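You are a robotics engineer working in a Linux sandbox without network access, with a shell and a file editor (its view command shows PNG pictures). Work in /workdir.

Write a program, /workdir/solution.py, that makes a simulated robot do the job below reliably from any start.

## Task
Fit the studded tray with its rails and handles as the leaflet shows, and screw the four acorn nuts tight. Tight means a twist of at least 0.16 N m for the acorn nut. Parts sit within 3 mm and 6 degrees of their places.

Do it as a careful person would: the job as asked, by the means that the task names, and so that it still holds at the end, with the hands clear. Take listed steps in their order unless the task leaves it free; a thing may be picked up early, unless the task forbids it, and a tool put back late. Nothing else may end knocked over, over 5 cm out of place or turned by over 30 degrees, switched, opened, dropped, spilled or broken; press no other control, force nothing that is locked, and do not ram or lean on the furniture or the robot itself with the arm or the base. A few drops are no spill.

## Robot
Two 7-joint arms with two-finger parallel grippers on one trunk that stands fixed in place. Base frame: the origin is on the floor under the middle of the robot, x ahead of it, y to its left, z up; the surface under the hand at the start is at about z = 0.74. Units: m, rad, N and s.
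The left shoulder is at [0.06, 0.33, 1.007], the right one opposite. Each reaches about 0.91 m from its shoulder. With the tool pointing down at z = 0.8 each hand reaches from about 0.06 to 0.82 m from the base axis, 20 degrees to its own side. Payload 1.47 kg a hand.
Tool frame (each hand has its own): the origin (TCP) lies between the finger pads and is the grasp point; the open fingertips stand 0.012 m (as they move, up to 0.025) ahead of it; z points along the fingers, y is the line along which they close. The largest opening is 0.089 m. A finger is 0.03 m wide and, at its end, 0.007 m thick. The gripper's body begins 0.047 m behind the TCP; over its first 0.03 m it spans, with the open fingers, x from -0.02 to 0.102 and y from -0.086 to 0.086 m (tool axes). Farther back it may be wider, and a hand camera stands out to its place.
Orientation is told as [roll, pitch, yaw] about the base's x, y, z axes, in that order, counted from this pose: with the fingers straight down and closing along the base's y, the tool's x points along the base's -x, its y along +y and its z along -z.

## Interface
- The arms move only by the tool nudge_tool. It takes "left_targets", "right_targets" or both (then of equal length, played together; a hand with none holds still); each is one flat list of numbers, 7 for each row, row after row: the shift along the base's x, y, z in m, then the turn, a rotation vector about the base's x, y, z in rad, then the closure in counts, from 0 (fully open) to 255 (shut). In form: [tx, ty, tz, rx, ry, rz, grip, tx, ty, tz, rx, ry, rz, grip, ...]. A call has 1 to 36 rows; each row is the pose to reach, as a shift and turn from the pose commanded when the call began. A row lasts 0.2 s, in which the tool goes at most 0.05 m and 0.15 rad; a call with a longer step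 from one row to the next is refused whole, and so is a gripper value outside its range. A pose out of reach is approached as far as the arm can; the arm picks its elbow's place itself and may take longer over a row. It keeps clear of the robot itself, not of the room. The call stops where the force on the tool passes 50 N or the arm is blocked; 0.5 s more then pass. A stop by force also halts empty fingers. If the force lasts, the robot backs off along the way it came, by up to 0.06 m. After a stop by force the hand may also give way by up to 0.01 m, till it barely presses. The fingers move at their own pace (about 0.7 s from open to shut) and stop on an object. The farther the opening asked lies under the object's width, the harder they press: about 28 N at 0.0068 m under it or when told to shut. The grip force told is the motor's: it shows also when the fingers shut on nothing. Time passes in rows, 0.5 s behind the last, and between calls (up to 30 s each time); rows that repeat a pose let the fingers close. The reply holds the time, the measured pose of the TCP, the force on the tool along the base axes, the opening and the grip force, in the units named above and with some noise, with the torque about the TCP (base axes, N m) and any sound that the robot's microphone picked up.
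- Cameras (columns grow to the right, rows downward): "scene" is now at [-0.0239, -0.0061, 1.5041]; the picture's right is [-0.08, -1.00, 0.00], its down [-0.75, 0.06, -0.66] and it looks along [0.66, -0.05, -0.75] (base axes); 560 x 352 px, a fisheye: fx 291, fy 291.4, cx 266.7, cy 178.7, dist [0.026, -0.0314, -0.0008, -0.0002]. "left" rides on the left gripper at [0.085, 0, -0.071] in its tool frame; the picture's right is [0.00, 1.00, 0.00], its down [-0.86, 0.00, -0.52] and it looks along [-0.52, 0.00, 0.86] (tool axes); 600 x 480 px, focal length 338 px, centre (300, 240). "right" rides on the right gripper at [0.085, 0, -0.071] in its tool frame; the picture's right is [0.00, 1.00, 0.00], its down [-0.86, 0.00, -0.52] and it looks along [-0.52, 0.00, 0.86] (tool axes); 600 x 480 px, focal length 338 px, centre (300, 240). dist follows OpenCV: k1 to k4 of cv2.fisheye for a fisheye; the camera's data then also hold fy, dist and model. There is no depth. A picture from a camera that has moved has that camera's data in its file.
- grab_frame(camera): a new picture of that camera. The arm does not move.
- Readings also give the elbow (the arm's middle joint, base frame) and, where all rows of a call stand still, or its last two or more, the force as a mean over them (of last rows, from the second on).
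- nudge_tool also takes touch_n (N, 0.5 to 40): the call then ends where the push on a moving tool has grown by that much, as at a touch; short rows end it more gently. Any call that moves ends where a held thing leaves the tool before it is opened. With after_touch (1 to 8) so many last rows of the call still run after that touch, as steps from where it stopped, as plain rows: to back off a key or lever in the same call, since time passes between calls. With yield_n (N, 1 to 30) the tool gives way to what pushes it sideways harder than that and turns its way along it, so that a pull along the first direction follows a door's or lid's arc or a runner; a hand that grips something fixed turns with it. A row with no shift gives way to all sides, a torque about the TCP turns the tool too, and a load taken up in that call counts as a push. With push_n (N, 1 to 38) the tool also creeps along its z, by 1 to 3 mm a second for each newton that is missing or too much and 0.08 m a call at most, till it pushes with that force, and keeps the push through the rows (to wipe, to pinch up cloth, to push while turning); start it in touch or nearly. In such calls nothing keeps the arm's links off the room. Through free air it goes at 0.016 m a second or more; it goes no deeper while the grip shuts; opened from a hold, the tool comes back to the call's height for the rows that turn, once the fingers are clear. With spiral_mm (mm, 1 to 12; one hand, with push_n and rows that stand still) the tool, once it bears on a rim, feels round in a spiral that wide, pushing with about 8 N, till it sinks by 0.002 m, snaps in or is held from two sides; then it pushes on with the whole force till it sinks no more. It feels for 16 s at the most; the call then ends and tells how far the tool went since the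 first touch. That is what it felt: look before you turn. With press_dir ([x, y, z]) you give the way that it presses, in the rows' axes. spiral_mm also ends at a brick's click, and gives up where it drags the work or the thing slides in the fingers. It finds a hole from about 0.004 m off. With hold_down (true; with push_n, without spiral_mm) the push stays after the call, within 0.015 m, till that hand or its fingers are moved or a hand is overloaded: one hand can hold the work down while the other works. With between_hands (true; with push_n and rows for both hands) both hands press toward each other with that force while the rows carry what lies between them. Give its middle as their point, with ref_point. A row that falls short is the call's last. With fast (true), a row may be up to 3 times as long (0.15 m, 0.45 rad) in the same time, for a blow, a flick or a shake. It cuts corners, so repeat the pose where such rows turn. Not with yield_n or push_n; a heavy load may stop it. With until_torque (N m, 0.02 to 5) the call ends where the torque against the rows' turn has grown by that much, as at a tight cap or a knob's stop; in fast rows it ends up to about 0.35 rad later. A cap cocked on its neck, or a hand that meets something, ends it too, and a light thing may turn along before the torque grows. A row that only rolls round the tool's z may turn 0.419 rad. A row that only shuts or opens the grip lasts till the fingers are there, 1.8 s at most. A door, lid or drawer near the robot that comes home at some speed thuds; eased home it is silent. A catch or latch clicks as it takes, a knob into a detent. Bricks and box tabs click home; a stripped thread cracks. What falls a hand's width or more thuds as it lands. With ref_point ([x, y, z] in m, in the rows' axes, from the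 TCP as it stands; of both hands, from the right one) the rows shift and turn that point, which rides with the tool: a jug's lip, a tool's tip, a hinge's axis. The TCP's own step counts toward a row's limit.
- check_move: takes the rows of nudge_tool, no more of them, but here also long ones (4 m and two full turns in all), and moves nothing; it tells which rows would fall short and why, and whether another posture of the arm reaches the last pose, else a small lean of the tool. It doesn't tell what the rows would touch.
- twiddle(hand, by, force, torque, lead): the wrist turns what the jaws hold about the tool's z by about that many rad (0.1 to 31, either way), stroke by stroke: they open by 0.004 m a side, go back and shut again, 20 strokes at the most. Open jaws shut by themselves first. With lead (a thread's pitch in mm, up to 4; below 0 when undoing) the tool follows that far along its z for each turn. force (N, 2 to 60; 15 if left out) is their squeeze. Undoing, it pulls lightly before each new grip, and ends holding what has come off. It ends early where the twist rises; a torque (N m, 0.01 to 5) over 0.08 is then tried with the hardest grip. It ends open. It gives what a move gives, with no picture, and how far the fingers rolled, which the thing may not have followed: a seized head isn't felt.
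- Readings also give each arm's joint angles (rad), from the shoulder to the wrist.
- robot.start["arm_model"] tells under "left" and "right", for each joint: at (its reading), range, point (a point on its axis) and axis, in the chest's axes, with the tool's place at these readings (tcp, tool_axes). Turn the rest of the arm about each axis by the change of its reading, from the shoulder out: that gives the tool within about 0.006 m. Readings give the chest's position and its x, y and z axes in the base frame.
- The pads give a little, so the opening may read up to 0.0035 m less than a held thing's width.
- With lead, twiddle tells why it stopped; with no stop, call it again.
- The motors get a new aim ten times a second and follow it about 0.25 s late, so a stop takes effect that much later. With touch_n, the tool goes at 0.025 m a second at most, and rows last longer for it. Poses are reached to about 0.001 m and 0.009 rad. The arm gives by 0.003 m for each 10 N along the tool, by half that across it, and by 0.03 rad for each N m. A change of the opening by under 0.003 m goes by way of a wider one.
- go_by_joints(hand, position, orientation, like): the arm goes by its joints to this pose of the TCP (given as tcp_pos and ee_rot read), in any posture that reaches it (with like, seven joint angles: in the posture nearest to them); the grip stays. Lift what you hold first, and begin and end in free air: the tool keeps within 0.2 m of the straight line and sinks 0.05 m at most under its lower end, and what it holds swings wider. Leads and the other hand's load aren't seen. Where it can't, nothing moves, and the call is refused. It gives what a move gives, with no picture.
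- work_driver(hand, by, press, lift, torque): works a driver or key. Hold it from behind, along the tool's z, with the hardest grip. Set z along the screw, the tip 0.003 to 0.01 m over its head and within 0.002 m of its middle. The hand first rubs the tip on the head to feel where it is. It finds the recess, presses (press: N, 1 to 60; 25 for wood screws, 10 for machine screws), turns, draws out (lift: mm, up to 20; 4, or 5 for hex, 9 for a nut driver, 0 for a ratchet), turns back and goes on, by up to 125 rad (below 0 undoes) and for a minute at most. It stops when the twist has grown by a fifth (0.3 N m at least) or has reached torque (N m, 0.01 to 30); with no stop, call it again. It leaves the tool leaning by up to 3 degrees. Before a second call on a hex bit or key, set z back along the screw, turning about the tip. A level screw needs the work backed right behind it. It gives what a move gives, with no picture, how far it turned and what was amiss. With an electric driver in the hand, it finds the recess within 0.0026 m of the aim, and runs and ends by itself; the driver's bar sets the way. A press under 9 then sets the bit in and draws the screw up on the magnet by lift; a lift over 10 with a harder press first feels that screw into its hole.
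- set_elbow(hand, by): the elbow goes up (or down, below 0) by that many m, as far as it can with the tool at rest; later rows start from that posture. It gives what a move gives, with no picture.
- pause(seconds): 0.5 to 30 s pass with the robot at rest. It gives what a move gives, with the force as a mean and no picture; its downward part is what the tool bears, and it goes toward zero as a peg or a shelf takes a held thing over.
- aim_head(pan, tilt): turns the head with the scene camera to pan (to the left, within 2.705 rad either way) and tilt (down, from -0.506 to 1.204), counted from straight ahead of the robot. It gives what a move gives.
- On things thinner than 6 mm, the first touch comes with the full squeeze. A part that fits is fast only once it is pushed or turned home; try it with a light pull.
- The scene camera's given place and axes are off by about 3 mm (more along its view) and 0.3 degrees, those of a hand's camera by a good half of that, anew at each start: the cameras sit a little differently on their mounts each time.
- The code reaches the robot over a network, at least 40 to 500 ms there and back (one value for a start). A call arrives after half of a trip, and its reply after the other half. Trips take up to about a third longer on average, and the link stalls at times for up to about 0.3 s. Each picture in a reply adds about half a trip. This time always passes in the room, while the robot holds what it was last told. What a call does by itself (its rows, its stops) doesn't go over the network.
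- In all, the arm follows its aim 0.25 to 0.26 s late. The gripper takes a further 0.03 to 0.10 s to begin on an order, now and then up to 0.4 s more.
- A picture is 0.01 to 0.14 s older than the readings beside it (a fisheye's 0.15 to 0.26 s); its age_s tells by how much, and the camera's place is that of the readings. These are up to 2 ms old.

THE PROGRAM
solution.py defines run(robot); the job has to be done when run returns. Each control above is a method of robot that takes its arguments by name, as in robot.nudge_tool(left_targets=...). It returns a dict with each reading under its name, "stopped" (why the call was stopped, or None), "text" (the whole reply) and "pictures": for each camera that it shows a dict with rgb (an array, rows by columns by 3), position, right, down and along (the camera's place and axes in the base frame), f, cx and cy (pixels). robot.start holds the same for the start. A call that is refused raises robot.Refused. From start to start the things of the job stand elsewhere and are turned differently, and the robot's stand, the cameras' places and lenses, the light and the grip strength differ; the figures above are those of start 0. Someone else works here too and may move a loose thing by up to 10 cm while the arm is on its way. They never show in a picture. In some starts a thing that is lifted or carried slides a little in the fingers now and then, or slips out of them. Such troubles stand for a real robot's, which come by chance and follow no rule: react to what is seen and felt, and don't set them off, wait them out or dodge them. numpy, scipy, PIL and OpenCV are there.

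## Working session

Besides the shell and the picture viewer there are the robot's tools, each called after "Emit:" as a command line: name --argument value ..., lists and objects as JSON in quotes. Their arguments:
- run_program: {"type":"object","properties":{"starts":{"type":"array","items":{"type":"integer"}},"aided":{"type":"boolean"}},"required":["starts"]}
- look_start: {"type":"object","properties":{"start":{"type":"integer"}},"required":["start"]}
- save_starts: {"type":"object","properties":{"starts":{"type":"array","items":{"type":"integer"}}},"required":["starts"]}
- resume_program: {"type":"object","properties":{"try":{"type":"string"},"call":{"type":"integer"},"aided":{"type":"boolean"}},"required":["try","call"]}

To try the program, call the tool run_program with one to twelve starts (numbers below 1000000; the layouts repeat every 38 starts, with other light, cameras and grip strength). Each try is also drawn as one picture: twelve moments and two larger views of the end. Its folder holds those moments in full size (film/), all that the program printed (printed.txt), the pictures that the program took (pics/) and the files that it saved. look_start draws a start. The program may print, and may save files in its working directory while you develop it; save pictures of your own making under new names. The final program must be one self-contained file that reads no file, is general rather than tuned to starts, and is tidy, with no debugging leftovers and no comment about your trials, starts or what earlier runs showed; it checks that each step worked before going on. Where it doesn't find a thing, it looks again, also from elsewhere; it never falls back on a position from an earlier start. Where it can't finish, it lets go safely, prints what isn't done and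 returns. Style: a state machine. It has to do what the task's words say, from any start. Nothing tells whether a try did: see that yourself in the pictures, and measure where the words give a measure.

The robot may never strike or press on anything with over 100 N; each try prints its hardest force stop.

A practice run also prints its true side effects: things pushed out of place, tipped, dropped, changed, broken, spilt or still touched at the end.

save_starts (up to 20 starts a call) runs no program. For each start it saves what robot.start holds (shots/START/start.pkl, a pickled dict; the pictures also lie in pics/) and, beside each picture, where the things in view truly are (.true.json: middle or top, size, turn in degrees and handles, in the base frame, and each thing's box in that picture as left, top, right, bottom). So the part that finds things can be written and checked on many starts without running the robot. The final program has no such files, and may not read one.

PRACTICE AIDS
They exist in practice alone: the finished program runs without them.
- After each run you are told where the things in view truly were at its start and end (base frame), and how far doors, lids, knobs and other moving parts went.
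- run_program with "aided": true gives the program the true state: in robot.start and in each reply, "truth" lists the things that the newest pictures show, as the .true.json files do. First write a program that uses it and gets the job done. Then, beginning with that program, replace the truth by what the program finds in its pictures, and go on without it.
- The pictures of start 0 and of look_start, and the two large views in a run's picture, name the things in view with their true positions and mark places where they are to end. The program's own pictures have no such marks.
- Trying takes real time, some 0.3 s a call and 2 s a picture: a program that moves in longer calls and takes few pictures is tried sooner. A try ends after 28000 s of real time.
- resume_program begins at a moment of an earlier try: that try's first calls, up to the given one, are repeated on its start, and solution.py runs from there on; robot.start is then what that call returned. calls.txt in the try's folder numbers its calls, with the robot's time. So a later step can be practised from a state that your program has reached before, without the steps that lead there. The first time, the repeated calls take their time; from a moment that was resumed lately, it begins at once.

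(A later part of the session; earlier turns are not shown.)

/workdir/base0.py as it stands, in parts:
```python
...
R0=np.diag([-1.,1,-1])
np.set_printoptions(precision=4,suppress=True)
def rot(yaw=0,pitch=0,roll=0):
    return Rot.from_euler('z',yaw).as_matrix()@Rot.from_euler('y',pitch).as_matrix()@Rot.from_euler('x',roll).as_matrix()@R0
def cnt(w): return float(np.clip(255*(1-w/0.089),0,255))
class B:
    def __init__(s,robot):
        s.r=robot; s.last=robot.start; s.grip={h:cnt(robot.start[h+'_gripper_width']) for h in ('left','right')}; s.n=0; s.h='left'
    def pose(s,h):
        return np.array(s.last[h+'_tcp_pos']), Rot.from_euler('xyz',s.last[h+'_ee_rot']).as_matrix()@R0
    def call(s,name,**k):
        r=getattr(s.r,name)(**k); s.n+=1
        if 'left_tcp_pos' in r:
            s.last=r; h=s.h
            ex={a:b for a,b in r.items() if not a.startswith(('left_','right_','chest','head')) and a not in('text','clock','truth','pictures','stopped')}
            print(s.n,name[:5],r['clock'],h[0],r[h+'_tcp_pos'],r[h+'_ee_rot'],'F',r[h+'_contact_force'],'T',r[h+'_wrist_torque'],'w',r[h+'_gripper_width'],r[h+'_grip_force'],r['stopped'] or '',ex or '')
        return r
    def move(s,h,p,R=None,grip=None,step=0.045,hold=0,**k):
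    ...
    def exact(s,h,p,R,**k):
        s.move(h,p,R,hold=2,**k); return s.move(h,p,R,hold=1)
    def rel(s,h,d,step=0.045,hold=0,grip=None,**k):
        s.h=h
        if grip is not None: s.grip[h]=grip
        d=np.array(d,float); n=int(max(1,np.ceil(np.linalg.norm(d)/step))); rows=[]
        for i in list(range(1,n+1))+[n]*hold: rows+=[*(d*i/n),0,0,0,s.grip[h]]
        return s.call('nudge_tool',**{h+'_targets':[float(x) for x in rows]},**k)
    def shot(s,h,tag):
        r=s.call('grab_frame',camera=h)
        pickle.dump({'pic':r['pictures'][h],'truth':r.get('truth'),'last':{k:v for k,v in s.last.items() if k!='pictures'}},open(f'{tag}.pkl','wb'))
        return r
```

Emit:
run_program --starts '[0]' --aided true

```text
start 0: the program ran to its end; ended at 105 s after 75 calls; force stops 0; side effects: none; picture: runs/004_start0/film.png
truly, at the start (base frame, m): studded tray middle [0.585, -0.02, 0.784], turned -90.0 degrees; brass baluster middle [0.415, 0.029, 0.754], turned 59.0 degrees; brass baluster middle [0.74, 0.19, 0.766], turned 104.0 degrees; brass baluster middle [0.759, 0.154, 0.766], turned -145.0 degrees; brass baluster middle [0.42, 0.28, 0.754], turned 98.0 degrees; side rail middle [0.733, -0.02, 0.764], turned -90.0 degrees; arched handle middle [0.493, 0.29, 0.772], turned 68.0 degrees; side rail middle [0.777, -0.02, 0.764], turned -90.0 degrees; arched handle middle [0.585, -0.21, 0.777], turned 0.0 degrees; acorn nut middle [0.448, -0.138, 0.767], turned 87.0 degrees; acorn nut middle [0.752, -0.213, 0.767], turned -120.0 degrees; acorn nut middle [0.484, -0.291, 0.767], turned -94.0 degrees; acorn nut middle [0.598, -0.277, 0.767], turned -61.0 degrees; green work board middle [0.615, -0.02, 0.75], turned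 -90.0 degrees; tumbler middle [0.675, -0.382, 0.769], turned -90.0 degrees
truly, at the end (base frame, m): studded tray middle [0.586, -0.02, 0.784], turned -90.0 degrees; brass baluster middle [0.514, -0.139, 0.777], turned 59.0 degrees; brass baluster middle [0.658, 0.099, 0.777], turned 103.0 degrees; brass baluster middle [0.759, 0.154, 0.766], turned -145.0 degrees; brass baluster middle [0.515, 0.101, 0.777], turned 99.0 degrees; side rail middle [0.733, -0.02, 0.764], turned -90.0 degrees; arched handle middle [0.493, 0.29, 0.772], turned 68.0 degrees; side rail middle [0.777, -0.02, 0.764], turned -90.0 degrees; arched handle middle [0.585, -0.21, 0.777], turned 0.0 degrees; acorn nut middle [0.448, -0.138, 0.767], turned 87.0 degrees; acorn nut middle [0.752, -0.213, 0.767], turned -120.0 degrees; acorn nut middle [0.484, -0.291, 0.767], turned -94.0 degrees; acorn nut middle [0.598, -0.277, 0.767], turned -61.0 degrees; green work board middle [0.615, -0.02, 0.75], turned -90.0 degrees; gallery tray leaflet middle [0.946, -0.063, 0.873], turned -86.0 degrees; brown carton left bottom flap middle [0.488, -0.69, 0.748], turned to 0.0 degrees (shut 90.0, open 0.0)
truly, parts that move: brown carton left bottom flap turns from 90 (shut) to 0 (open) degrees: 0 at the start, 0 to 0 on the way, 0 at the end
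 T [-0.03, 0.02, 0.0] w 0.0175 25.8  {"left joints allow a turn about the tool's z of": [0.349, -6.283]}
66 nudge 91.6 l [0.6591, 0.1014, 0.8551] [-0.003, -0.002, 0.0] F [-0.3, -0.6, -0.8] T [-0.02, -0.03, 0.02] w 0.0175 25.7  {"left joints allow a turn about the tool's z of": [0.349, -6.283]}
67 nudge 92.6 l [0.66, 0.0993, 0.8551] [-0.003, -0.002, -0.002] F [0.2, 0.1, 0.4] T [-0.04, -0.02, 0.01] w 0.0175 25.3  {"left joints allow a turn about the tool's z of": [0.349, -6.283]}
69 nudge 94.1 l [0.6609, 0.0978, 0.8475] [-0.002, 0.0, 0.0] F [0.5, 0.5, -1.2] T [0.01, -0.04, 0.02] w 0.0175 26.1 stopped in row 4 (left hand): the force on the tool changed by as much as was asked; the commanded pose now lies on the row's line, as far along as the tool got {"left joints allow a turn about the tool's z of": [0.349, -6.283], 'stopped in row 4 (left hand)': "the force on the tool changed by as much as was asked; the commanded pose now lies on the row's line, as far along as the tool got"}
70 pause 95.2 l [0.6609, 0.098, 0.8473] [0.0, 0.0, 0.0] F [0.2, 0.6, -0.2] T [0.02, -0.02, 0.02] w 0.0175 25.3  
71 nudge 101.2 l [0.6605, 0.0994, 0.7954] [-0.002, 0.003, 0.0] F [-1.0, -0.5, 0.0] T [-0.02, 0.02, -0.01] w 0.0175 26.1 stopped in row 4 (left hand): it sank and bears again, or is held from two sides; the commanded pose is now the measured one {"left joints allow a turn about the tool's z of": [0.524, -6.283], 'the left tool went since the first touch': [-0.0005, 0.0003, -0.051], 'stopped in row 4 (left hand)': 'it sank and bears again, or is held from two sides; the commanded pose is now the measured one'}
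72 nudge 102.2 l [0.661, 0.0997, 0.7954] [0.0, 0.003, 0.002] F [0.6, 0.3, 0.1] T [0.04, -0.02, -0.01] w 0.0175 25.7 stopped in row 2 (left hand): the force on the tool changed by as much as was asked; the commanded pose now lies on the row's line, as far along as the tool got {"left joints allow a turn about the tool's z of": [0.524, -6.283], 'stopped in row 2 (left hand)': "the force on the tool changed by as much as was asked; the commanded pose now lies on the row's line, as far along as the tool got"}
73 nudge 103.4 l [0.6609, 0.0985, 0.7952] [0.0, 0.003, 0.0] F [-0.2, 0.2, -0.3] T [-0.01, 0.0, -0.01] w 0.0295 0.1  {"left joints allow a turn about the tool's z of": [0.524, -6.283]}
74 nudge 104.5 l [0.6584, 0.0949, 0.8872] [-0.002, 0.001, 0.0] F [0.6, -0.1, 1.1] T [0.0, 0.01, -0.03] w 0.0295 0.0  {"left joints allow a turn about the tool's z of": [0.349, -6.283]}
```

```bash
cd /workdir; sed -e "s/{\"left joints allow.*//" -e 's/stopped in row \([0-9]*\) (left hand): \(.\{20\}\).*/STOP\1 \2/' -e 's/ T \[[^]]*\]//' runs/004_start0/printed.txt | head -62
```

```text
1 nudge 2.8 r [0.3504, -0.4191, 1.0006] [0.0, -0.002, 0.0] F [0.3, 1.0, 1.1] w 0.0889 0.0  {"right joints allow a turn about the tool's z of": [6.283, -1.047]}
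2 nudge 5.4 l [0.5486, 0.1596, 0.7942] [0.0, 0.003, 0.002] F [-0.2, -0.1, 0.4] w 0.0 22.5  
3 nudge 6.4 l [0.5502, 0.1594, 0.795] [0.0, -0.005, 0.002] F [0.4, -0.7, 0.3] w 0.0 23.2  
touch board 0.0
4 nudge 9.3 l [0.5521, 0.1608, 0.7765] [0.0, -0.005, 0.002] F [0.3, 0.7, 0.2] w 0.0 23.2 STOP12 the force on the too
5 pause 10.4 l [0.552, 0.1608, 0.7765] [0.0, -0.005, 0.002] F [-0.5, -0.3, 0.2] w 0.0 22.0  
6 nudge 11.4 l [0.5527, 0.1613, 0.8084] [0.0, -0.005, 0.002] F [0.1, -0.2, 0.1] w 0.0 22.1  
7 nudge 12.6 l [0.5511, 0.1598, 0.793] [0.0, 0.003, -0.007] F [0.0, -0.6, -0.3] w 0.0181 0.0  
8 nudge 13.6 l [0.5491, 0.16, 0.7942] [0.0, 0.003, 0.001] F [0.3, -0.5, 0.3] w 0.0181 0.1  
touch board 0.018
9 nudge 16.3 l [0.5484, 0.1602, 0.7776] [0.0, 0.003, 0.001] F [0.1, 0.4, 0.1] w 0.0181 0.1 STOP11 the force on the too
10 pause 17.4 l [0.5485, 0.1594, 0.7773] [0.0, 0.003, 0.001] F [-0.2, -0.5, 0.5] w 0.0181 0.0  
11 nudge 18.4 l [0.547, 0.1607, 0.8089] [0.0, 0.002, 0.001] F [0.2, -0.6, -0.5] w 0.0181 0.2  
12 nudge 19.6 l [0.5511, 0.1593, 0.7943] [0.0, 0.0, 0.002] F [0.3, -0.4, -0.2] w 0.0401 0.0  
13 nudge 20.6 l [0.5499, 0.1605, 0.7943] [0.0, 0.0, 0.002] F [0.5, -0.5, -0.3] w 0.0401 0.2  
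touch board 0.04
14 nudge 23.3 l [0.5499, 0.1597, 0.776] [0.0, 0.0, 0.002] F [0.2, 0.0, -0.6] w 0.0401 0.0 STOP10 the force on the too
15 pause 24.3 l [0.55, 0.1598, 0.776] [0.0, 0.0, 0.002] F [-0.1, -0.3, 0.5] w 0.0401 0.1  
16 nudge 25.4 l [0.5519, 0.1598, 0.8069] [0.0, 0.0, 0.002] F [0.0, 0.4, 0.0] w 0.0401 0.0  
17 nudge 26.6 l [0.5453, 0.163, 0.8804] [-0.002, -0.002, 0.002] F [-0.2, 0.6, 0.7] w 0.0002 22.5  
18 nudge 27.8 l [0.5499, 0.0282, 0.8782] [0.004, 0.002, -0.003] F [0.6, -0.3, 0.7] w 0.0002 22.8  
19 nudge 29.2 l [0.5513, 0.0285, 0.8] [0.0, 0.0, -0.005] F [-0.2, 0.1, 0.1] w 0.0002 22.9  
20 nudge 30.2 l [0.5494, 0.0301, 0.8002] [0.0, 0.0, 0.004] F [-0.7, -0.5, -0.7] w 0.0002 22.6  
touch tray
21 nudge 32.7 l [0.5513, 0.03, 0.7871] [0.0, 0.0, 0.004] F [-0.3, -0.4, 0.0] w 0.0002 21.9 STOP9 the force on the too
22 pause 33.8 l [0.5513, 0.03, 0.7871] [0.0, 0.0, 0.004] F [0.1, 0.2, 0.2] w 0.0002 21.7  
23 nudge 35.2 l [0.5519, 0.0304, 0.8897] [-0.002, -0.003, 0.003] F [0.0, -1.0, 0.1] w 0.0002 22.8  
baluster 0
24 nudge 37.2 l [0.4174, 0.2805, 0.8784] [-0.004, -0.005, 0.002] F [-0.6, -0.1, 0.2] w 0.03 0.1  
25 nudge 38.6 l [0.4219, 0.2822, 0.8089] [0.0, 0.005, 0.003] F [0.2, 0.0, 0.7] w 0.03 0.1  
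26 nudge 39.5 l [0.4204, 0.2784, 0.8099] [0.007, 0.004, -0.006] F [0.1, 0.5, -0.4] w 0.03 0.0  
27 nudge 40.7 l [0.4198, 0.2784, 0.7764] [0.002, -0.002, 0.004] F [-1.2, 0.3, -0.2] w 0.03 0.0  
28 nudge 42.3 l [0.4198, 0.2783, 0.7764] [0.002, -0.002, 0.004] F [0.4, -0.1, -0.8] w 0.0175 24.8  
30 nudge 43.7 l [0.4208, 0.2836, 0.8765] [-0.007, 0.0, 0.004] F [-0.4, -0.3, -0.7] w 0.0175 25.0  
31 nudge 45.4 l [0.511, 0.0967, 0.8831] [0.0, -0.002, -0.005] F [0.1, 0.2, -0.4] w 0.0175 24.5  
32 nudge 46.6 l [0.5123, 0.0984, 0.8557] [0.0, -0.002, -0.005] F [-0.4, 0.8, -0.1] w 0.0175 25.1  
33 nudge 47.6 l [0.5134, 0.1003, 0.8555] [0.0, -0.001, 0.004] F [-0.1, -0.3, -1.1] w 0.0175 25.6  
35 nudge 51.5 l [0.5149, 0.1008, 0.7991] [0.0, -0.001, 0.005] F [-0.9, -0.9, 0.4] w 0.0175 24.8 STOP16 the force on the too
36 pause 52.6 l [0.5149, 0.1007, 0.7991] [0.0, -0.001, 0.004] F [-0.1, 0.5, -0.5] w 0.0175 24.9  
37 nudge 53.8 l [0.5149, 0.1007, 0.7992] [0.0, -0.001, 0.004] F [0.6, -0.1, -0.3] w 0.0298 0.1  
38 nudge 54.8 l [0.5138, 0.1007, 0.8883] [0.0, -0.003, 0.005] F [0.9, 0.2, -0.2] w 0.0298 0.0  
baluster 1
40 nudge 56.1 l [0.4173, 0.0276, 0.8823] [0.002, 0.004, 0.0] F [0.0, 0.3, -0.3] w 0.0298 0.0  
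41 nudge 57.5 l [0.4141, 0.0299, 0.8091] [0.003, 0.0, 0.0] F [0.2, 0.5, -0.9] w 0.0298 0.1  
42 nudge 58.5 l [0.4157, 0.0293, 0.8097] [-0.005, 0.0, -0.002] F [-0.7, 0.4, -1.1] w 0.0298 0.1  
43 nudge 59.7 l [0.414, 0.0296, 0.774] [0.001, 0.0, -0.002] F [0.4, 0.2, 0.1] w 0.0298 0.0  
44 nudge 61.1 l [0.4141, 0.0296, 0.7741] [0.001, -0.002, -0.002] F [-0.1, -0.2, 0.2] w 0.0176 25.4  
46 nudge 62.4 l [0.4143, 0.031, 0.879] [0.003, 0.0, 0.0] F [0.0, 0.3, -1.6] w 0.0176 24.7  
47 nudge 64.1 l [0.5157, -0.1452, 0.8791] [0.003, 0.002, 0.003] F [1.3, 0.4, -1.0] w 0.0176 25.0  
48 nudge 65.3 l [0.5115, -0.1381, 0.8572] [-0.007, 0.002, 0.002] F [0.4, -0.1, -0.7] w 0.0176 24.8  
49 nudge 66.3 l [0.515, -0.1396, 0.8563] [0.002, 0.0, 0.003] F [0.6, 0.3, 0.3] w 0.0176 25.5  
51 nudge 67.9 l [0.5145, -0.1386, 0.8494] [0.0, 0.0, 0.003] F [-0.5, 0.1, 0.7] w 0.0176 24.8 STOP4 the force on the too
52 pause 69.0 l [0.5141, -0.139, 0.8489] [0.0, 0.002, 0.002] F [-0.6, -1.3, 0.9] w 0.0176 25.1  
53 nudge 75.1 l [0.5128, -0.1392, 0.7973] [0.014, -0.011, -0.005] F [-0.5, -0.7, 1.0] w 0.0176 24.8 STOP4 it sank and bears ag
54 nudge 76.2 l [0.5129, -0.1393, 0.7973] [0.014, -0.011, -0.005] F [-0.2, -0.2, 0.6] w 0.0176 25.0 STOP2 the force on the too
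55 nudge 77.4 l [0.5128, -0.1393, 0.7973] [0.014, -0.011, -0.005] F [0.5, 0.4, -0.1] w 0.0296 0.1  
56 nudge 78.5 l [0.5076, -0.1365, 0.888] [0.012, -0.012, -0.006] F [-0.1, 1.3, 1.0] w 0.0296 0.1  
baluster 2
58 nudge 81.4 l [0.745, 0.1876, 0.8815] [0.0, 0.002, 0.0] F [-0.5, -0.1, 0.0] w 0.0296 0.1  
59 nudge 82.8 l [0.7376, 0.1889, 0.8231] [0.002, 0.002, 0.0] F [-0.1, -0.2, 1.3] w 0.0296 0.0  
60 nudge 83.8 l [0.7407, 0.1904, 0.8213] [0.002, 0.0, 0.0] F [0.1, 0.1, 0.8] w 0.0296 0.1  
61 nudge 85.0 l [0.7421, 0.1893, 0.7843] [0.002, 0.002, 0.0] F [-0.2, -0.4, -0.3] w 0.0296 0.0  
```

```bash
cd /workdir; python - <<'EOF'
s=open('base0.py').read()
s=s.replace("np.set_printoptions","_f=open('log.txt','w')\ndef print(*a):\n    _f.write(' '.join(str(x) for x in a)+'\\n'); _f.flush()\nnp.set_printoptions")
s=s.replace("not a.startswith(('left_','right_','chest','head'))","not a.startswith(('left_','right_','chest','head','stopped in','left joints','right joints'))")
s=s.replace("r['stopped'] or ''","(r['stopped'] or '')[8:110]")
open('base0.py','w').write(s)
EOF
cat base0.py > solution.py; cat >> solution.py <<'EOF'
def run(robot):
    b=B(robot); L='left'; R='right'
    b.move(R,[0.35,-0.42,1.0],rot(0))
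    b.move(L,[0.5,0.1,0.95],rot(0),hold=2)
    rng=np.random.default_rng(0)
    cmd=np.array([0.5,0.1,0.95])*0; p0=b.pose(L)[0]; D=[]
    seq=[[0,0,0]]*2+[[0,0,-0.005]]*6+[[0.0005,0,0]]*6+[[-0.0005,0,0]]*6+[[0,0.0005,0]]*6+[[0,-0.0005,0]]*6+[[0,0,0.02],[0,0,-0.02]]*3+[[0.02,0,0],[-0.02,0,0]]*2
    for d in seq:
        r=b.rel(L,d); cmd=cmd+d
        D.append([*np.array(d)*1e3,*((b.pose(L)[0]-p0-cmd)*1e3),*np.array(r['left_ee_rot'])*1e3,*np.array(r['left_joint angles'])*1e3])
    for d in [[0,0,0.02],[0,0,-0.02]]*2+[[0.02,0,0],[-0.02,0,0]]*2:
        r=b.rel(L,d,step=0.002); cmd=cmd+d
        D.append([*np.array(d)*1e3,*((b.pose(L)[0]-p0-cmd)*1e3),*np.array(r['left_ee_rot'])*1e3,*np.array(r['left_joint angles'])*1e3])
    np.savetxt('D.txt',D,fmt='%.1f')
EOF
```

```text
(no output)
```

Emit:
run_program --starts '[0]' --aided true

```text
start 0: the program ran to its end; ended at 59 s after 52 calls; force stops 0; side effects: none; picture: runs/005_start0/film.png
truly, at the start (base frame, m): studded tray middle [0.585, -0.02, 0.784], turned -90.0 degrees; brass baluster middle [0.415, 0.029, 0.754], turned 59.0 degrees; brass baluster middle [0.74, 0.19, 0.766], turned 104.0 degrees; brass baluster middle [0.759, 0.154, 0.766], turned -145.0 degrees; brass baluster middle [0.42, 0.28, 0.754], turned 98.0 degrees; side rail middle [0.733, -0.02, 0.764], turned -90.0 degrees; arched handle middle [0.493, 0.29, 0.772], turned 68.0 degrees; side rail middle [0.777, -0.02, 0.764], turned -90.0 degrees; arched handle middle [0.585, -0.21, 0.777], turned 0.0 degrees; acorn nut middle [0.448, -0.138, 0.767], turned 87.0 degrees; acorn nut middle [0.752, -0.213, 0.767], turned -120.0 degrees; acorn nut middle [0.484, -0.291, 0.767], turned -94.0 degrees; acorn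 nut middle [0.598, -0.277, 0.767], turned -61.0 degrees; green work board middle [0.615, -0.02, 0.75], turned -90.0 degrees; tumbler middle [0.675, -0.382, 0.769], turned -90.0 degrees
truly, at the end (base frame, m): studded tray middle [0.585, -0.02, 0.784], turned -90.0 degrees; brass baluster middle [0.415, 0.029, 0.754], turned 59.0 degrees; brass baluster middle [0.74, 0.19, 0.766], turned 104.0 degrees; brass baluster middle [0.759, 0.154, 0.766], turned -145.0 degrees; brass baluster middle [0.42, 0.28, 0.754], turned 98.0 degrees; side rail middle [0.733, -0.02, 0.764], turned -90.0 degrees; arched handle middle [0.493, 0.29, 0.772], turned 68.0 degrees; side rail middle [0.777, -0.02, 0.764], turned -90.0 degrees; arched handle middle [0.585, -0.21, 0.777], turned 0.0 degrees; acorn nut middle [0.448, -0.138, 0.767], turned 87.0 degrees; acorn nut middle [0.752, -0.213, 0.767], turned -120.0 degrees; acorn nut middle [0.484, -0.291, 0.767], turned -94.0 degrees; acorn nut middle [0.598, -0.277, 0.767], turned -61.0 degrees; green work board middle [0.615, -0.02, 0.75], turned -90.0 degrees; brown carton left bottom flap middle [0.488, -0.69, 0.748], turned to 0.0 degrees (shut 90.0, open 0.0); tumbler middle [0.675, -0.382, 0.769], turned -90.0 degrees
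truly, parts that move: brown carton left bottom flap turns from 90 (shut) to 0 (open) degrees: 0 at the start, 0 to 0 on the way, 0 at the end
```

```bash
cd /workdir; sed 's/\.0\b//g' runs/005_start0/D.txt; head -3 runs/005_start0/log.txt
```

```text
0 0 0 -0.1 0.2 0.2 0 0 0 698 98 -220 1970 24 1075 -2672
0 0 0 -0.1 0.1 0.2 0 0 0 698 99 -220 1970 24 1075 -2672
0 0 -5 2 0.8 -0 0 0 0 696 108 -220 1974 26 1063 -2677
0 0 -5 3.2 0.7 -1 0 0 0 693 119 -218 1981 30 1047 -2679
0 0 -5 3.4 1.6 -1.5 0 0 2 691 124 -218 1990 31 1031 -2683
0 0 -5 2.9 2.1 -1.3 0 2 2 689 127 -218 1998 31 1019 -2684
0 0 -5 2.5 2.1 -0.3 0 0 0 689 129 -216 2009 33 1007 -2684
0 0 -5 3.4 1.8 -0.4 0 0 2 688 138 -216 2012 35 993 -2686
0.5 0 0 2.8 1.7 -0.4 0 0 0 688 138 -216 2014 35 993 -2686
0.5 0 0 3.3 1.5 -1.4 0 0 2 688 143 -216 2011 37 991 -2688
0.5 0 0 3.9 1.5 -1.3 0 0 2 686 145 -216 2007 37 993 -2688
0.5 0 0 3.4 2.6 -1.4 0 0 0 684 145 -216 2009 37 991 -2690
0.5 0 0 2.7 1.5 -1.4 0 0 0 686 145 -215 2007 37 993 -2690
0.5 0 0 3.3 1.5 -1.6 0 0 0 684 148 -215 2004 38 993 -2690
-0.5 0 0 2.8 1.7 -1.4 0 0 0 686 145 -215 2007 37 991 -2690
-0.5 0 0 2.7 1.7 -2.6 0 0 0 686 145 -215 2012 37 988 -2688
-0.5 0 0 3.2 1.6 -2.6 0 0 0 686 145 -215 2012 37 988 -2688
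-0.5 0 0 2.6 1.6 -2.4 0 0 0 686 141 -215 2016 35 988 -2686
-0.5 0 0 3.1 1.6 -1.3 0 0 0 686 140 -215 2014 35 990 -2686
-0.5 0 0 2.4 1.8 -1.3 0 0 0 686 138 -213 2018 35 990 -2684
0 0.5 0 2.5 1.4 -1.3 0 0 0 686 138 -213 2018 35 990 -2684
0 0.5 0 3.4 1.8 -2.6 0 0 0 684 140 -215 2018 35 988 -2688
0 0.5 0 3.2 1.7 -1.8 0 0 0 684 138 -215 2019 35 990 -2688
0 0.5 0 3.2 1.2 -1.7 0 0 0 684 138 -215 2019 35 990 -2688
0 0.5 0 3.2 0.6 -1.8 0 0 0 684 138 -215 2019 35 990 -2688
0 0.5 0 3.3 1 -1.8 0 0 2 682 136 -215 2021 35 988 -2690
0 -0.5 0 3.3 1.4 -1.7 0 0 0 682 136 -215 2021 35 988 -2690
0 -0.5 0 2.2 1.2 -1.8 0 0 0 684 134 -213 2023 33 988 -2686
0 -0.5 0 3.2 1.6 -1.6 0 0 2 684 138 -213 2019 35 990 -2688
0 -0.5 0 3 0.9 -1.7 0 0 0 684 138 -213 2018 35 990 -2686
0 -0.5 0 2.3 1.6 -1.9 0 0 0 686 136 -213 2021 33 988 -2684
0 -0.5 0 2.3 2.2 -1.8 0 0 0 686 136 -213 2021 35 988 -2684
0 0 20 2.6 1.2 -2.5 0 0 0 684 117 -209 1986 28 1040 -2679
0 0 -20 3.7 3.2 -1.3 0 0 2 677 138 -206 2016 33 991 -2688
0 0 20 4.2 3 -1.7 0 0 0 674 117 -204 1983 28 1044 -2684
0 0 -20 4.1 2.6 -2.3 0 0 0 670 141 -199 2014 33 990 -2686
0 0 20 1.4 2.9 -1.2 0 0 0 668 108 -195 1993 24 1042 -2679
0 0 -20 2.1 2.8 -1.4 0 0 0 665 133 -192 2021 30 990 -2683
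20 0 0 1.6 3.7 -1.7 0 0 0 646 188 -195 1953 44 1005 -2712
-20 0 0 2.2 3.8 -2.5 0 0 0 658 133 -185 2026 30 984 -2684
20 0 0 0.9 4.3 -1.8 0 0 0 639 187 -190 1955 42 1004 -2710
-20 0 0 0.1 4.2 -2.3 0 0 0 653 127 -178 2033 26 984 -2681
0 0 20 2.7 1.4 -1.2 0 0 0 651 113 -175 1984 23 1045 -2676
0 0 -20 3.1 1.6 -0.8 0 0 0 646 138 -171 2014 28 993 -2681
0 0 20 2.3 1.3 -0.9 0 0 0 644 113 -168 1984 23 1045 -2674
0 0 -20 2.2 2.2 -1.3 0 0 0 639 134 -164 2019 26 990 -2679
20 0 0 3.3 2.3 -1.3 0 0 0 620 194 -168 1943 38 1009 -2705
-20 0 0 3.8 1.7 -1.9 0 0 0 632 140 -157 2016 26 988 -2681
20 0 0 3.4 2.2 -0.7 0 0 2 691 197 -244 1941 56 1011 -2719
-20 0 0 3 1.3 -1.3 0 0 0 705 141 -232 2014 38 991 -2688
1 nudge 2.8 r [0.3509, -0.4186, 1.0005] [0.0, -0.002, 0.0] F [0.3, 1.0, 1.1] T [-0.01, 0.0, -0.02] w 0.0889 0.0  
2 nudge 4.8 l [0.497, 0.0985, 0.9516] [0.0, 0.0, 0.0] F [-0.9, -0.1, 0.1] T [-0.02, 0.03, 0.0] w 0.089 0.0  
3 nudge 5.6 l [0.4969, 0.0987, 0.9518] [0.0, 0.0, 0.0] F [-0.1, -1.0, 0.8] T [0.03, 0.0, -0.03] w 0.089 0.1  
```

```bash
cd /workdir; python - <<'EOF'
s=open('base0.py').read()
s=s.replace("""        s.move(h,p,R,hold=2,**k); return s.move(h,p,R,hold=1)""","""        r=s.move(h,p,R,hold=1,**k)
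        for _ in range(4):
            if np.linalg.norm((s.pose(h)[0]-p)[:2])<0.0006 and Rot.from_matrix(R@s.pose(h)[1].T).magnitude()<0.005: break
            r=s.move(h,p,R)
        return r
    def tru(s,name):
        return [(t['centre'],t['yaw'],t['tilt']) for t in s.last.get('truth',[]) if t['name']==name]""")
open('base0.py','w').write(s)
EOF
cat base0.py > solution.py; cat >> solution.py <<'EOF'
def fit(b,h,src,zs,Q,dst,zd_top,zd_end,Q2,w,tag):
    print('==',tag)
    b.move(h,[src[0],src[1],0.90],Q,grip=cnt(w+0.012))
    b.exact(h,np.array([src[0],src[1],zs+0.03]),Q); b.shot(h,tag+'_pre')
    b.exact(h,np.array([src[0],src[1],zs]),Q,step=0.02)
    b.rel(h,[0,0,0],grip=cnt(w-0.01),hold=1); off=b.pose(h)[0]-[src[0],src[1],zs]; print('off',off)
    b.move(h,[src[0],src[1],0.92],Q); b.shot(h,tag+'_held')
    b.move(h,[dst[0],dst[1],0.92],Q2)
    b.exact(h,np.array([dst[0],dst[1],zd_top+0.004]),Q2); b.shot(h,tag+'_over')
    b.rel(h,[0,0,zd_end-zd_top-0.01],step=0.004,touch_n=4)
    if b.pose(h)[0][2]>zd_end+0.004:
        b.rel(h,[0,0,0],hold=3,push_n=5,spiral_mm=4)
def run(robot):
    b=B(robot); L='left'; R='right'
    def off(h,w):
        b.rel(h,[0,0,0],grip=cnt(w+0.012),hold=1); b.rel(h,[0,0,0.07]); b.shot(h,'x%d'%b.n)
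    fit(b,L,[0.759,0.154],0.786,rot(-0.3,-0.5),[0.658,-0.14],0.85,0.797,rot(-0.7,-0.5),0.018,'b4') if 0 else None
    # baluster 4 with a leaning tool
    Q=rot(-0.3,-0.5); Q2=rot(-0.7,-0.5)
    c=np.array([0.759,0.154,0.769])-Q[:,2]*0.015; d=np.array([0.658,-0.140,0.816+0.017])-Q2[:,2]*0.015
    fit(b,L,c[:2],c[2],Q,d[:2],d[2],d[2]-0.053,Q2,0.018,'b4'); off(L,0.018)
    b.move(L,[0.55,0.1,0.95],rot(0)); b.shot(L,'t'); print(b.tru('studded tray'))
    Q=rot(-np.pi/2)
    fit(b,L,[0.733,-0.02],0.783,rot(-np.pi/2),[0.6578,-0.02],0.839,0.814,Q,0.014,'r1'); off(L,0.014)
EOF
```

```text
(no output)
```

Emit:
resume_program --try "004_start0" --call 74 --aided true

```text
start 0: the program ran to its end; ended at 170 s after 52 calls; force stops 0; side effects: none; picture: runs/006_start0/film.png
truly, at the start (base frame, m): studded tray middle [0.585, -0.02, 0.784], turned -90.0 degrees; brass baluster middle [0.415, 0.029, 0.754], turned 59.0 degrees; brass baluster middle [0.74, 0.19, 0.766], turned 104.0 degrees; brass baluster middle [0.759, 0.154, 0.766], turned -145.0 degrees; brass baluster middle [0.42, 0.28, 0.754], turned 98.0 degrees; side rail middle [0.733, -0.02, 0.764], turned -90.0 degrees; arched handle middle [0.493, 0.29, 0.772], turned 68.0 degrees; side rail middle [0.777, -0.02, 0.764], turned -90.0 degrees; arched handle middle [0.585, -0.21, 0.777], turned 0.0 degrees; acorn nut middle [0.448, -0.138, 0.767], turned 87.0 degrees; acorn nut middle [0.752, -0.213, 0.767], turned -120.0 degrees; acorn nut middle [0.484, -0.291, 0.767], turned -94.0 degrees; acorn nut middle [0.598, -0.277, 0.767], turned -61.0 degrees; green work board middle [0.615, -0.02, 0.75], turned -90.0 degrees; tumbler middle [0.675, -0.382, 0.769], turned -90.0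 degrees
truly, at the end (base frame, m): studded tray middle [0.586, -0.02, 0.784], turned -90.0 degrees; brass baluster middle [0.514, -0.14, 0.777], turned 59.0 degrees; brass baluster middle [0.659, 0.099, 0.777], turned 102.0 degrees; brass baluster middle [0.657, -0.139, 0.777], turned -167.0 degrees; side rail middle [0.733, -0.02, 0.764], turned -90.0 degrees; arched handle middle [0.493, 0.29, 0.772], turned 68.0 degrees; side rail middle [0.777, -0.02, 0.764], turned -90.0 degrees; arched handle middle [0.585, -0.21, 0.777], turned 0.0 degrees; acorn nut middle [0.448, -0.138, 0.767], turned 87.0 degrees; acorn nut middle [0.752, -0.213, 0.767], turned -120.0 degrees; acorn nut middle [0.484, -0.291, 0.767], turned -94.0 degrees; acorn nut middle [0.598, -0.277, 0.767], turned -61.0 degrees; green work board middle [0.615, -0.02, 0.75], turned -90.0 degrees; gallery tray leaflet middle [0.946, -0.063, 0.873], turned -86.0 degrees; brown carton left bottom flap middle [0.488, -0.69, 0.748], turned to 0.0 degrees (shut 90.0, open 0.0); tumbler middle [0.675, -0.382, 0.769], turned -90.0 degrees
truly, parts that move: brown carton left bottom flap turns from 90 (shut) to 0 (open) degrees: 0 at the start, 0 to 0 on the way, 0 at the end
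```

```bash
cd /workdir; ls runs; sed -e 's/ T \[[^]]*\]//' runs/006*/log.txt
```

```text
003_start0
004_start0
005_start0
006_start0
== b4
1 nudge 110.0 l [0.7539, 0.1595, 0.8981] [0.0, -0.504, -0.302] F [-0.3, 0.3, 0.4] w 0.0299 0.0  
2 nudge 111.9 l [0.7516, 0.1545, 0.8132] [0.0, -0.499, -0.295] F [0.4, -0.7, 0.3] w 0.0299 0.1  
3 nudge 112.7 l [0.7516, 0.1564, 0.813] [-0.002, -0.499, -0.303] F [0.9, 0.1, 0.3] w 0.0299 0.0  
5 nudge 114.1 l [0.7531, 0.1583, 0.781] [0.0, -0.499, -0.303] F [-0.4, -0.2, 0.3] w 0.0299 0.1  
6 nudge 114.9 l [0.7517, 0.156, 0.7821] [0.0, -0.499, -0.295] F [0.2, 0.0, 0.9] w 0.0299 0.1  
7 nudge 115.8 l [0.7521, 0.1561, 0.7836] [0.004, -0.508, -0.304] F [-0.6, -0.6, -0.4] w 0.0299 0.0  
8 nudge 116.6 l [0.7517, 0.1553, 0.7814] [-0.002, -0.496, -0.3] F [0.8, 0.4, -0.5] w 0.0299 0.0  
9 nudge 117.4 l [0.7531, 0.1577, 0.7824] [-0.002, -0.496, -0.3] F [0.3, -0.7, 0.1] w 0.0299 0.0  
10 nudge 118.6 l [0.7527, 0.1572, 0.7822] [0.0, -0.496, -0.3] F [0.6, 0.8, -0.4] w 0.0175 25.9  
off [0.0006 0.0011 0.    ]
11 nudge 120.1 l [0.7532, 0.1528, 0.9191] [-0.002, -0.502, -0.3] F [0.2, 0.4, -0.1] w 0.0175 25.5  
13 nudge 122.4 l [0.6491, -0.1312, 0.9221] [0.002, -0.501, -0.693] F [0.1, 0.1, 0.5] w 0.0175 26.0  
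14 nudge 123.6 l [0.6539, -0.1353, 0.8503] [-0.003, -0.501, -0.707] F [0.2, 0.0, -1.0] w 0.0175 25.6  
15 nudge 124.4 l [0.6528, -0.1363, 0.8501] [-0.002, -0.501, -0.698] F [0.2, 1.0, -0.2] w 0.0175 25.8  
16 nudge 125.2 l [0.6532, -0.136, 0.8501] [0.005, -0.496, -0.701] F [-0.3, 0.0, -0.4] w 0.0175 24.9  
17 nudge 126.0 l [0.6533, -0.1358, 0.85] [-0.004, -0.501, -0.698] F [0.6, -0.4, 0.1] w 0.0175 25.3  
18 nudge 126.8 l [0.6524, -0.1344, 0.8493] [-0.002, -0.499, -0.698] F [0.0, 0.1, -0.5] w 0.0175 25.8  
20 nudge 130.8 l [0.6518, -0.1347, 0.7934] [0.003, -0.497, -0.702] F [-0.1, -0.9, 0.8] w 0.0175 25.8 in row 16 (left hand): the force on the tool changed by as much as was asked; the commanded pose now l 
21 nudge 132.0 l [0.6519, -0.1338, 0.7933] [0.005, -0.497, -0.702] F [-0.1, -0.1, 0.1] w 0.03 0.0  
22 nudge 133.0 l [0.6536, -0.1322, 0.8626] [0.005, -0.496, -0.702] F [-0.8, -0.1, -0.5] w 0.03 0.0  
24 nudge 135.2 l [0.549, 0.098, 0.9508] [0.002, -0.009, 0.0] F [-0.9, 0.2, 0.5] w 0.03 0.0  
[([0.586, -0.02, 0.784], -90.0, 0)]
== r1
26 nudge 137.6 l [0.6495, 0.0342, 0.9218] [0.0, -0.002, -0.864] F [0.3, -0.5, -0.5] w 0.0261 0.0  {'left hand out of reach, approached as far as the arm can': 'row 7 (row 7: joint 7 at its end (1 is at the shoulder); short by 0.007 m and 0.052 rad)'}
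27 nudge 138.4 l [0.6489, 0.0332, 0.9221] [0.001, 0.0, -0.864] F [0.2, 0.1, 0.6] w 0.0261 0.1  {'left hand out of reach, approached as far as the arm can': 'row 1 (row 1: joint 7 at its end (1 is at the shoulder); short by 0.025 m and 0.122 rad)'}
28 nudge 139.2 l [0.6489, 0.0332, 0.922] [0.001, 0.0, -0.864] F [0.4, -0.9, 0.1] w 0.0261 0.1  {'left hand out of reach, approached as far as the arm can': 'row 1 (row 1: joint 7 at its end (1 is at the shoulder); short by 0.024 m and 0.122 rad)'}
29 nudge 140.0 l [0.6489, 0.0332, 0.922] [0.001, 0.0, -0.864] F [0.0, 0.0, 0.1] w 0.0261 0.0  {'left hand out of reach, approached as far as the arm can': 'row 1 (row 1: joint 7 at its end (1 is at the shoulder); short by 0.025 m and 0.122 rad)'}
30 nudge 140.8 l [0.6489, 0.0332, 0.922] [0.001, 0.0, -0.864] F [0.0, 0.5, 0.2] w 0.0261 0.0  {'left hand out of reach, approached as far as the arm can': 'row 1 (row 1: joint 7 at its end (1 is at the shoulder); short by 0.024 m and 0.122 rad)'}
31 nudge 141.6 l [0.6489, 0.0332, 0.922] [0.001, 0.0, -0.864] F [0.1, -0.1, -0.7] w 0.0261 0.0  {'left hand out of reach, approached as far as the arm can': 'row 1 (row 1: joint 7 at its end (1 is at the shoulder); short by 0.024 m and 0.122 rad)'}
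33 nudge 142.5 l [0.6489, 0.0332, 0.922] [0.001, 0.0, -0.864] F [0.8, -0.5, -0.1] w 0.0261 0.1  {'left hand out of reach, approached as far as the arm can': 'row 1 (row 1: joint 7 at its end (1 is at the shoulder); short by 0.019 m and 0.087 rad)'}
34 nudge 143.3 l [0.6489, 0.0332, 0.922] [0.001, 0.0, -0.864] F [-0.3, -0.1, -0.4] w 0.0261 0.1  {'left hand out of reach, approached as far as the arm can': 'row 1 (row 1: joint 7 at its end (1 is at the shoulder); short by 0.029 m and 0.122 rad)'}
35 nudge 144.1 l [0.6489, 0.0332, 0.922] [0.001, 0.0, -0.864] F [-0.2, -0.2, -0.3] w 0.0261 0.0  {'left hand out of reach, approached as far as the arm can': 'row 1 (row 1: joint 7 at its end (1 is at the shoulder); short by 0.029 m and 0.122 rad)'}
36 nudge 144.9 l [0.6489, 0.0332, 0.922] [0.001, 0.0, -0.864] F [-0.9, 0.4, -0.3] w 0.0261 0.2  {'left hand out of reach, approached as far as the arm can': 'row 1 (row 1: joint 7 at its end (1 is at the shoulder); short by 0.028 m and 0.122 rad)'}
37 nudge 145.7 l [0.6489, 0.0332, 0.922] [0.001, 0.0, -0.864] F [-0.4, 0.8, 0.2] w 0.0261 0.0  {'left hand out of reach, approached as far as the arm can': 'row 1 (row 1: joint 7 at its end (1 is at the shoulder); short by 0.03 m and 0.122 rad)'}
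38 nudge 146.9 l [0.6489, 0.0332, 0.922] [0.001, 0.0, -0.864] F [-0.1, 0.0, 0.7] w 0.0034 0.1  
off [-0.0841  0.0532  0.139 ]
39 nudge 147.7 l [0.6489, 0.0332, 0.922] [0.001, 0.0, -0.864] F [1.0, 0.1, -0.1] w 0.0034 0.0  {'left hand out of reach, approached as far as the arm can': 'row 1 (row 1: joint 7 at its end (1 is at the shoulder); short by 0.016 m and 0.122 rad)'}
41 nudge 148.6 l [0.6489, 0.0332, 0.922] [0.001, 0.0, -0.864] F [0.0, -0.6, 0.2] w 0.0034 0.1  {'left hand out of reach, approached as far as the arm can': 'row 1 (row 1: joint 7 at its end (1 is at the shoulder); short by 0.008 m and 0.122 rad)'}
42 nudge 149.4 l [0.6489, 0.0332, 0.922] [0.001, 0.0, -0.864] F [-0.5, -0.6, 0.7] w 0.0034 0.0  {'left hand out of reach, approached as far as the arm can': 'row 1 (row 1: joint 7 at its end (1 is at the shoulder); short by 0.015 m and 0.122 rad)'}
43 nudge 150.2 l [0.6489, 0.0332, 0.922] [0.001, 0.0, -0.864] F [0.1, -0.1, 0.4] w 0.0034 0.1  {'left hand out of reach, approached as far as the arm can': 'row 1 (row 1: joint 7 at its end (1 is at the shoulder); short by 0.017 m and 0.122 rad)'}
44 nudge 151.0 l [0.6489, 0.0332, 0.922] [0.001, 0.0, -0.864] F [-0.3, -0.6, -0.7] w 0.0034 0.1  {'left hand out of reach, approached as far as the arm can': 'row 1 (row 1: joint 7 at its end (1 is at the shoulder); short by 0.015 m and 0.122 rad)'}
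45 nudge 151.8 l [0.6489, 0.0332, 0.922] [0.001, 0.0, -0.864] F [0.4, -0.2, 0.6] w 0.0034 0.1  {'left hand out of reach, approached as far as the arm can': 'row 1 (row 1: joint 7 at its end (1 is at the shoulder); short by 0.017 m and 0.122 rad)'}
46 nudge 152.6 l [0.6489, 0.0332, 0.922] [0.001, 0.0, -0.864] F [-0.1, 0.0, -0.1] w 0.0034 0.0  {'left hand out of reach, approached as far as the arm can': 'row 1 (row 1: joint 7 at its end (1 is at the shoulder); short by 0.016 m and 0.122 rad)'}
48 nudge 155.2 l [0.6515, 0.0339, 0.887] [0.001, 0.0, -0.864] F [-0.2, 0.1, 0.2] w 0.0034 0.0  
49 nudge 167.8 l [0.651, 0.0333, 0.8068] [0.001, 0.0, -0.864] F [-0.7, 0.3, 0.4] w 0.0034 0.0  
50 nudge 169.0 l [0.651, 0.0333, 0.8068] [0.001, 0.0, -0.864] F [-0.1, -0.8, -0.2] w 0.0257 0.1  
51 nudge 169.9 l [0.651, 0.0357, 0.8754] [0.001, -0.002, -0.864] F [0.6, 0.1, 0.1] w 0.0257 0.1  
```

```bash
cd /workdir; python - <<'EOF'
s=open('base0.py').read()
s=s.replace("""            print(s.n,name[:5]""","""            if name=='nudge_tool' and not ex and not r['stopped'] and not s.v: return r
            print(s.n,name[:5]""").replace("s.h='left'","s.h='left'; s.v=0")
s=s.replace("r[h+'_gripper_width'],r[h+'_grip_force']","r[h+'_gripper_width'],'J7',r[h+'_joint angles'][6]")
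s+='''
def fit(b,h,src,zs,Q,dst,zd_top,zd_end,Q2,w,tag,down=True):
    print('==',tag)
    b.move(h,[src[0],src[1],0.92],Q,grip=cnt(w+0.012))
    b.exact(h,np.array([src[0],src[1],zs+0.03]),Q); b.shot(h,tag+'_pre')
    b.exact(h,np.array([src[0],src[1],zs]),Q,step=0.02)
    b.rel(h,[0,0,0],grip=cnt(w-0.01),hold=1); off=b.pose(h)[0]-[src[0],src[1],zs]; print('off',off,b.last[h+'_gripper_width'])
    b.move(h,[src[0],src[1],0.92],Q); b.shot(h,tag+'_held')
    b.move(h,[dst[0],dst[1],0.92],Q2)
    b.exact(h,np.array([dst[0],dst[1],zd_top+0.003]),Q2); b.shot(h,tag+'_over'); print('over',b.pose(h)[0])
    b.rel(h,[0,0,zd_end-zd_top-0.01],step=0.004,touch_n=4)
    if down and b.pose(h)[0][2]>zd_end+0.004:
        b.rel(h,[0,0,0],hold=3,push_n=5,spiral_mm=4)
def off(b,h,w):
    b.rel(h,[0,0,0],grip=cnt(w+0.012),hold=1); b.rel(h,[0,0,0.07]); b.shot(h,'x%d'%b.n)
'''
open('base0.py','w').write(s)
EOF
cat base0.py > solution.py; cat >> solution.py <<'EOF'
def run(robot):
    b=B(robot); L='left'; R='right'
    Q=rot(np.pi/2)
    b.move(L,[0.6,0.1,0.95],Q)
    Qp=rot(np.pi/2,0.5); o=-Qp[:,2]*0.02
    fit(b,L,np.array([0.733,-0.02])+o[:2],0.764+o[2],Qp,np.array([0.658,-0.02])+o[:2],0.82+o[2],0.795+o[2],Qp,0.014,'r1'); off(b,L,0.014)
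    b.move(L,[0.6,0.1,0.95],Q); b.move(L,[0.4,0.4,1.0],rot(0.5))
    b.move(R,[0.6,-0.1,0.95],rot(-np.pi/2))
    Qp=Rot.from_euler('y',-0.1).as_matrix()@rot(-np.pi/2,0.7); o=-Qp[:,2]*0.02
    Q2=rot(-np.pi/2,0.7); o2=-Q2[:,2]*0.02
    fit(b,R,np.array([0.777,-0.02])+o[:2],0.765+o[2],Qp,np.array([0.514,-0.02])+o2[:2],0.821+o2[2],0.796+o2[2],Q2,0.014,'r2'); off(b,R,0.014)
    b.move(R,[0.55,-0.15,0.95],rot(0))
    fit(b,R,[0.585,-0.21],0.8125,rot(0),[0.586,-0.14],0.8125+0.064,0.8125+0.046,rot(0),0.014,'h1'); off(b,R,0.014)
    b.move(R,[0.55,-0.15,0.95],rot(0))
    fit(b,R,[0.484,-0.291],0.752+0.012+0.025,rot(0),[0.514,-0.14],0.816+0.037,0.803+0.037,rot(-np.pi/2*0),0.025,'n1',down=False)
    b.shot(R,'n1_on'); b.call('pause',seconds=0.5)
EOF
```

```text
(no output)
```

Emit:
resume_program --try "006_start0" --call 99 --aided true

```text
start 0: the program ran to its end; ended at 256 s after 94 calls; force stops 0; side effects: acorn is still touched; picture: runs/007_start0/film.png
truly, at the start (base frame, m): studded tray middle [0.585, -0.02, 0.784], turned -90.0 degrees; brass baluster middle [0.415, 0.029, 0.754], turned 59.0 degrees; brass baluster middle [0.74, 0.19, 0.766], turned 104.0 degrees; brass baluster middle [0.759, 0.154, 0.766], turned -145.0 degrees; brass baluster middle [0.42, 0.28, 0.754], turned 98.0 degrees; side rail middle [0.733, -0.02, 0.764], turned -90.0 degrees; arched handle middle [0.493, 0.29, 0.772], turned 68.0 degrees; side rail middle [0.777, -0.02, 0.764], turned -90.0 degrees; arched handle middle [0.585, -0.21, 0.777], turned 0.0 degrees; acorn nut middle [0.448, -0.138, 0.767], turned 87.0 degrees; acorn nut middle [0.752, -0.213, 0.767], turned -120.0 degrees; acorn nut middle [0.484, -0.291, 0.767], turned -94.0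 degrees; acorn nut middle [0.598, -0.277, 0.767], turned -61.0 degrees; green work board middle [0.615, -0.02, 0.75], turned -90.0 degrees; tumbler middle [0.675, -0.382, 0.769], turned -90.0 degrees
truly, at the end (base frame, m): studded tray middle [0.584, -0.021, 0.784], turned -91.0 degrees; brass baluster middle [0.511, -0.14, 0.777], turned 58.0 degrees; brass baluster middle [0.659, 0.097, 0.777], turned 102.0 degrees; brass baluster middle [0.654, -0.142, 0.777], turned -167.0 degrees; brass baluster middle [0.515, 0.1, 0.777], turned 98.0 degrees; side rail middle [0.656, -0.023, 0.795], turned -91.0 degrees; arched handle middle [0.493, 0.29, 0.772], turned 68.0 degrees; side rail middle [0.511, -0.019, 0.795], turned -91.0 degrees; arched handle middle [0.581, -0.141, 0.824], turned -1.0 degrees; acorn nut middle [0.448, -0.138, 0.767], turned 87.0 degrees; acorn nut middle [0.752, -0.213, 0.767], turned -120.0 degrees; acorn nut middle [0.514, -0.14, 0.831], turned -95.0 degrees; acorn nut middle [0.598, -0.277, 0.767], turned -61.0 degrees; green work board middle [0.615, -0.02, 0.75], turned -90.0 degrees; tumbler middle [0.675, -0.382, 0.769], turned -90.0 degrees; tumbler middle [0.756, -0.382, 0.769], turned -90.0 degrees
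truly, parts that move: brown carton left bottom flap turns from 90 (shut) to 0 (open) degrees: 0 at the start, 0 to 0 on the way, 0 at the end; brown carton front bottom flap turns from 90 (shut) to 0 (open) degrees: 0 at the start, 0 to 0 on the way, 0 at the end
```

```bash
cd /workdir; sed -n '73,76p;97,101p' runs/006*/calls.txt; cut -c1-330 runs/007*/log.txt; tail -3 runs/007*/calls.txt
```

```text
73 105.8 s nudge_tool
74 107.6 s nudge_tool
75 110.0 s nudge_tool
76 111.9 s nudge_tool
97 133.1 s grab_frame
98 135.2 s nudge_tool
99 135.3 s grab_frame
100 137.6 s nudge_tool
101 138.4 s nudge_tool
== r1
off [0.     0.0001 0.0003] 0.0119
over [ 0.6577 -0.0103  0.8415]
21 nudge 160.7 l [0.6578, -0.0114, 0.813] [0.002, 0.501, 1.573] F [-0.7, 0.4, 0.4] T [-0.12, 0.0, -0.04] w 0.0119 J7 -1.318 in row 9 (left hand): the force on the tool changed by as much as was asked; the commanded pose now li 
== r2
off [-0.0006  0.0001  0.0016] 0.0119
over [ 0.5141 -0.0328  0.8387]
45 nudge 193.2 r [0.5127, -0.0324, 0.8124] [0.004, 0.704, -1.572] F [2.7, -0.4, -1.1] T [0.1, -0.04, -0.05] w 0.0119 J7 -2.201 in row 9 (right hand): the force on the tool changed by as much as was asked; the commanded pose now l 
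== h1
off [0.     0.     0.0005] 0.0154
over [ 0.5857 -0.1398  0.879 ]
69 nudge 215.6 r [0.5848, -0.1404, 0.8755] [0.002, 0.0, 0.0] F [-0.1, 0.2, -0.3] T [0.0, 0.01, -0.01] w 0.0154 J7 -2.897 in row 3 (right hand): the force on the tool changed by as much as was asked; the commanded pose now l 
70 nudge 234.0 r [0.5801, -0.1435, 0.8598] [0.016, -0.014, -0.006] F [6.1, 0.1, 3.5] T [-0.02, 0.09, -0.2] w 0.0154 J7 -2.892  {'the right tool went since the first touch': [-0.005, -0.0033, -0.0005]}
== n1
off [-0.0002 -0.0001 -0.0001] 0.0251
over [ 0.5142 -0.1401  0.8567]
92 nudge 254.2 r [0.5136, -0.14, 0.8525] [-0.002, 0.0, -0.003] F [-0.6, -0.4, 0.2] T [-0.02, -0.03, 0.03] w 0.0251 J7 -2.721 in row 3 (right hand): the force on the tool changed by as much as was asked; the commanded pose now l 
94 pause 255.5 r [0.5138, -0.1399, 0.8525] [-0.002, -0.002, -0.003] F [-1.1, -0.3, -0.3] T [0.01, 0.01, 0.0] w 0.0251 J7 -2.721  
191 254.2 s nudge_tool
192 254.3 s grab_frame
193 255.5 s pause
```

```bash
cd /workdir; cat base0.py > solution.py; cat >> solution.py <<'EOF'
def run(robot):
    b=B(robot); L='left'; R='right'; b.grip[R]=cnt(0.015); b.v=1
    b.rel(R,[0,0,0.005])
    b.exact(R,np.array([0.511,-0.1398,0.856]),rot(0)); b.shot(R,'a')
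    b.rel(R,[0,0,-0.015],step=0.003,touch_n=3)
    b.rel(R,[0,0,0],hold=4,push_n=5); b.shot(R,'b')
    for k in range(4):
        r=b.call('twiddle',hand=R,by=25,lead=1.0,torque=0.22); b.shot(R,'tw%d'%k)
        print(b.tru('acorn nut'),b.tru('studded tray'))
    b.rel(R,[0,0,0.08],grip=cnt(0.04)); b.shot(R,'c')
EOF
```

```text
(no output)
```

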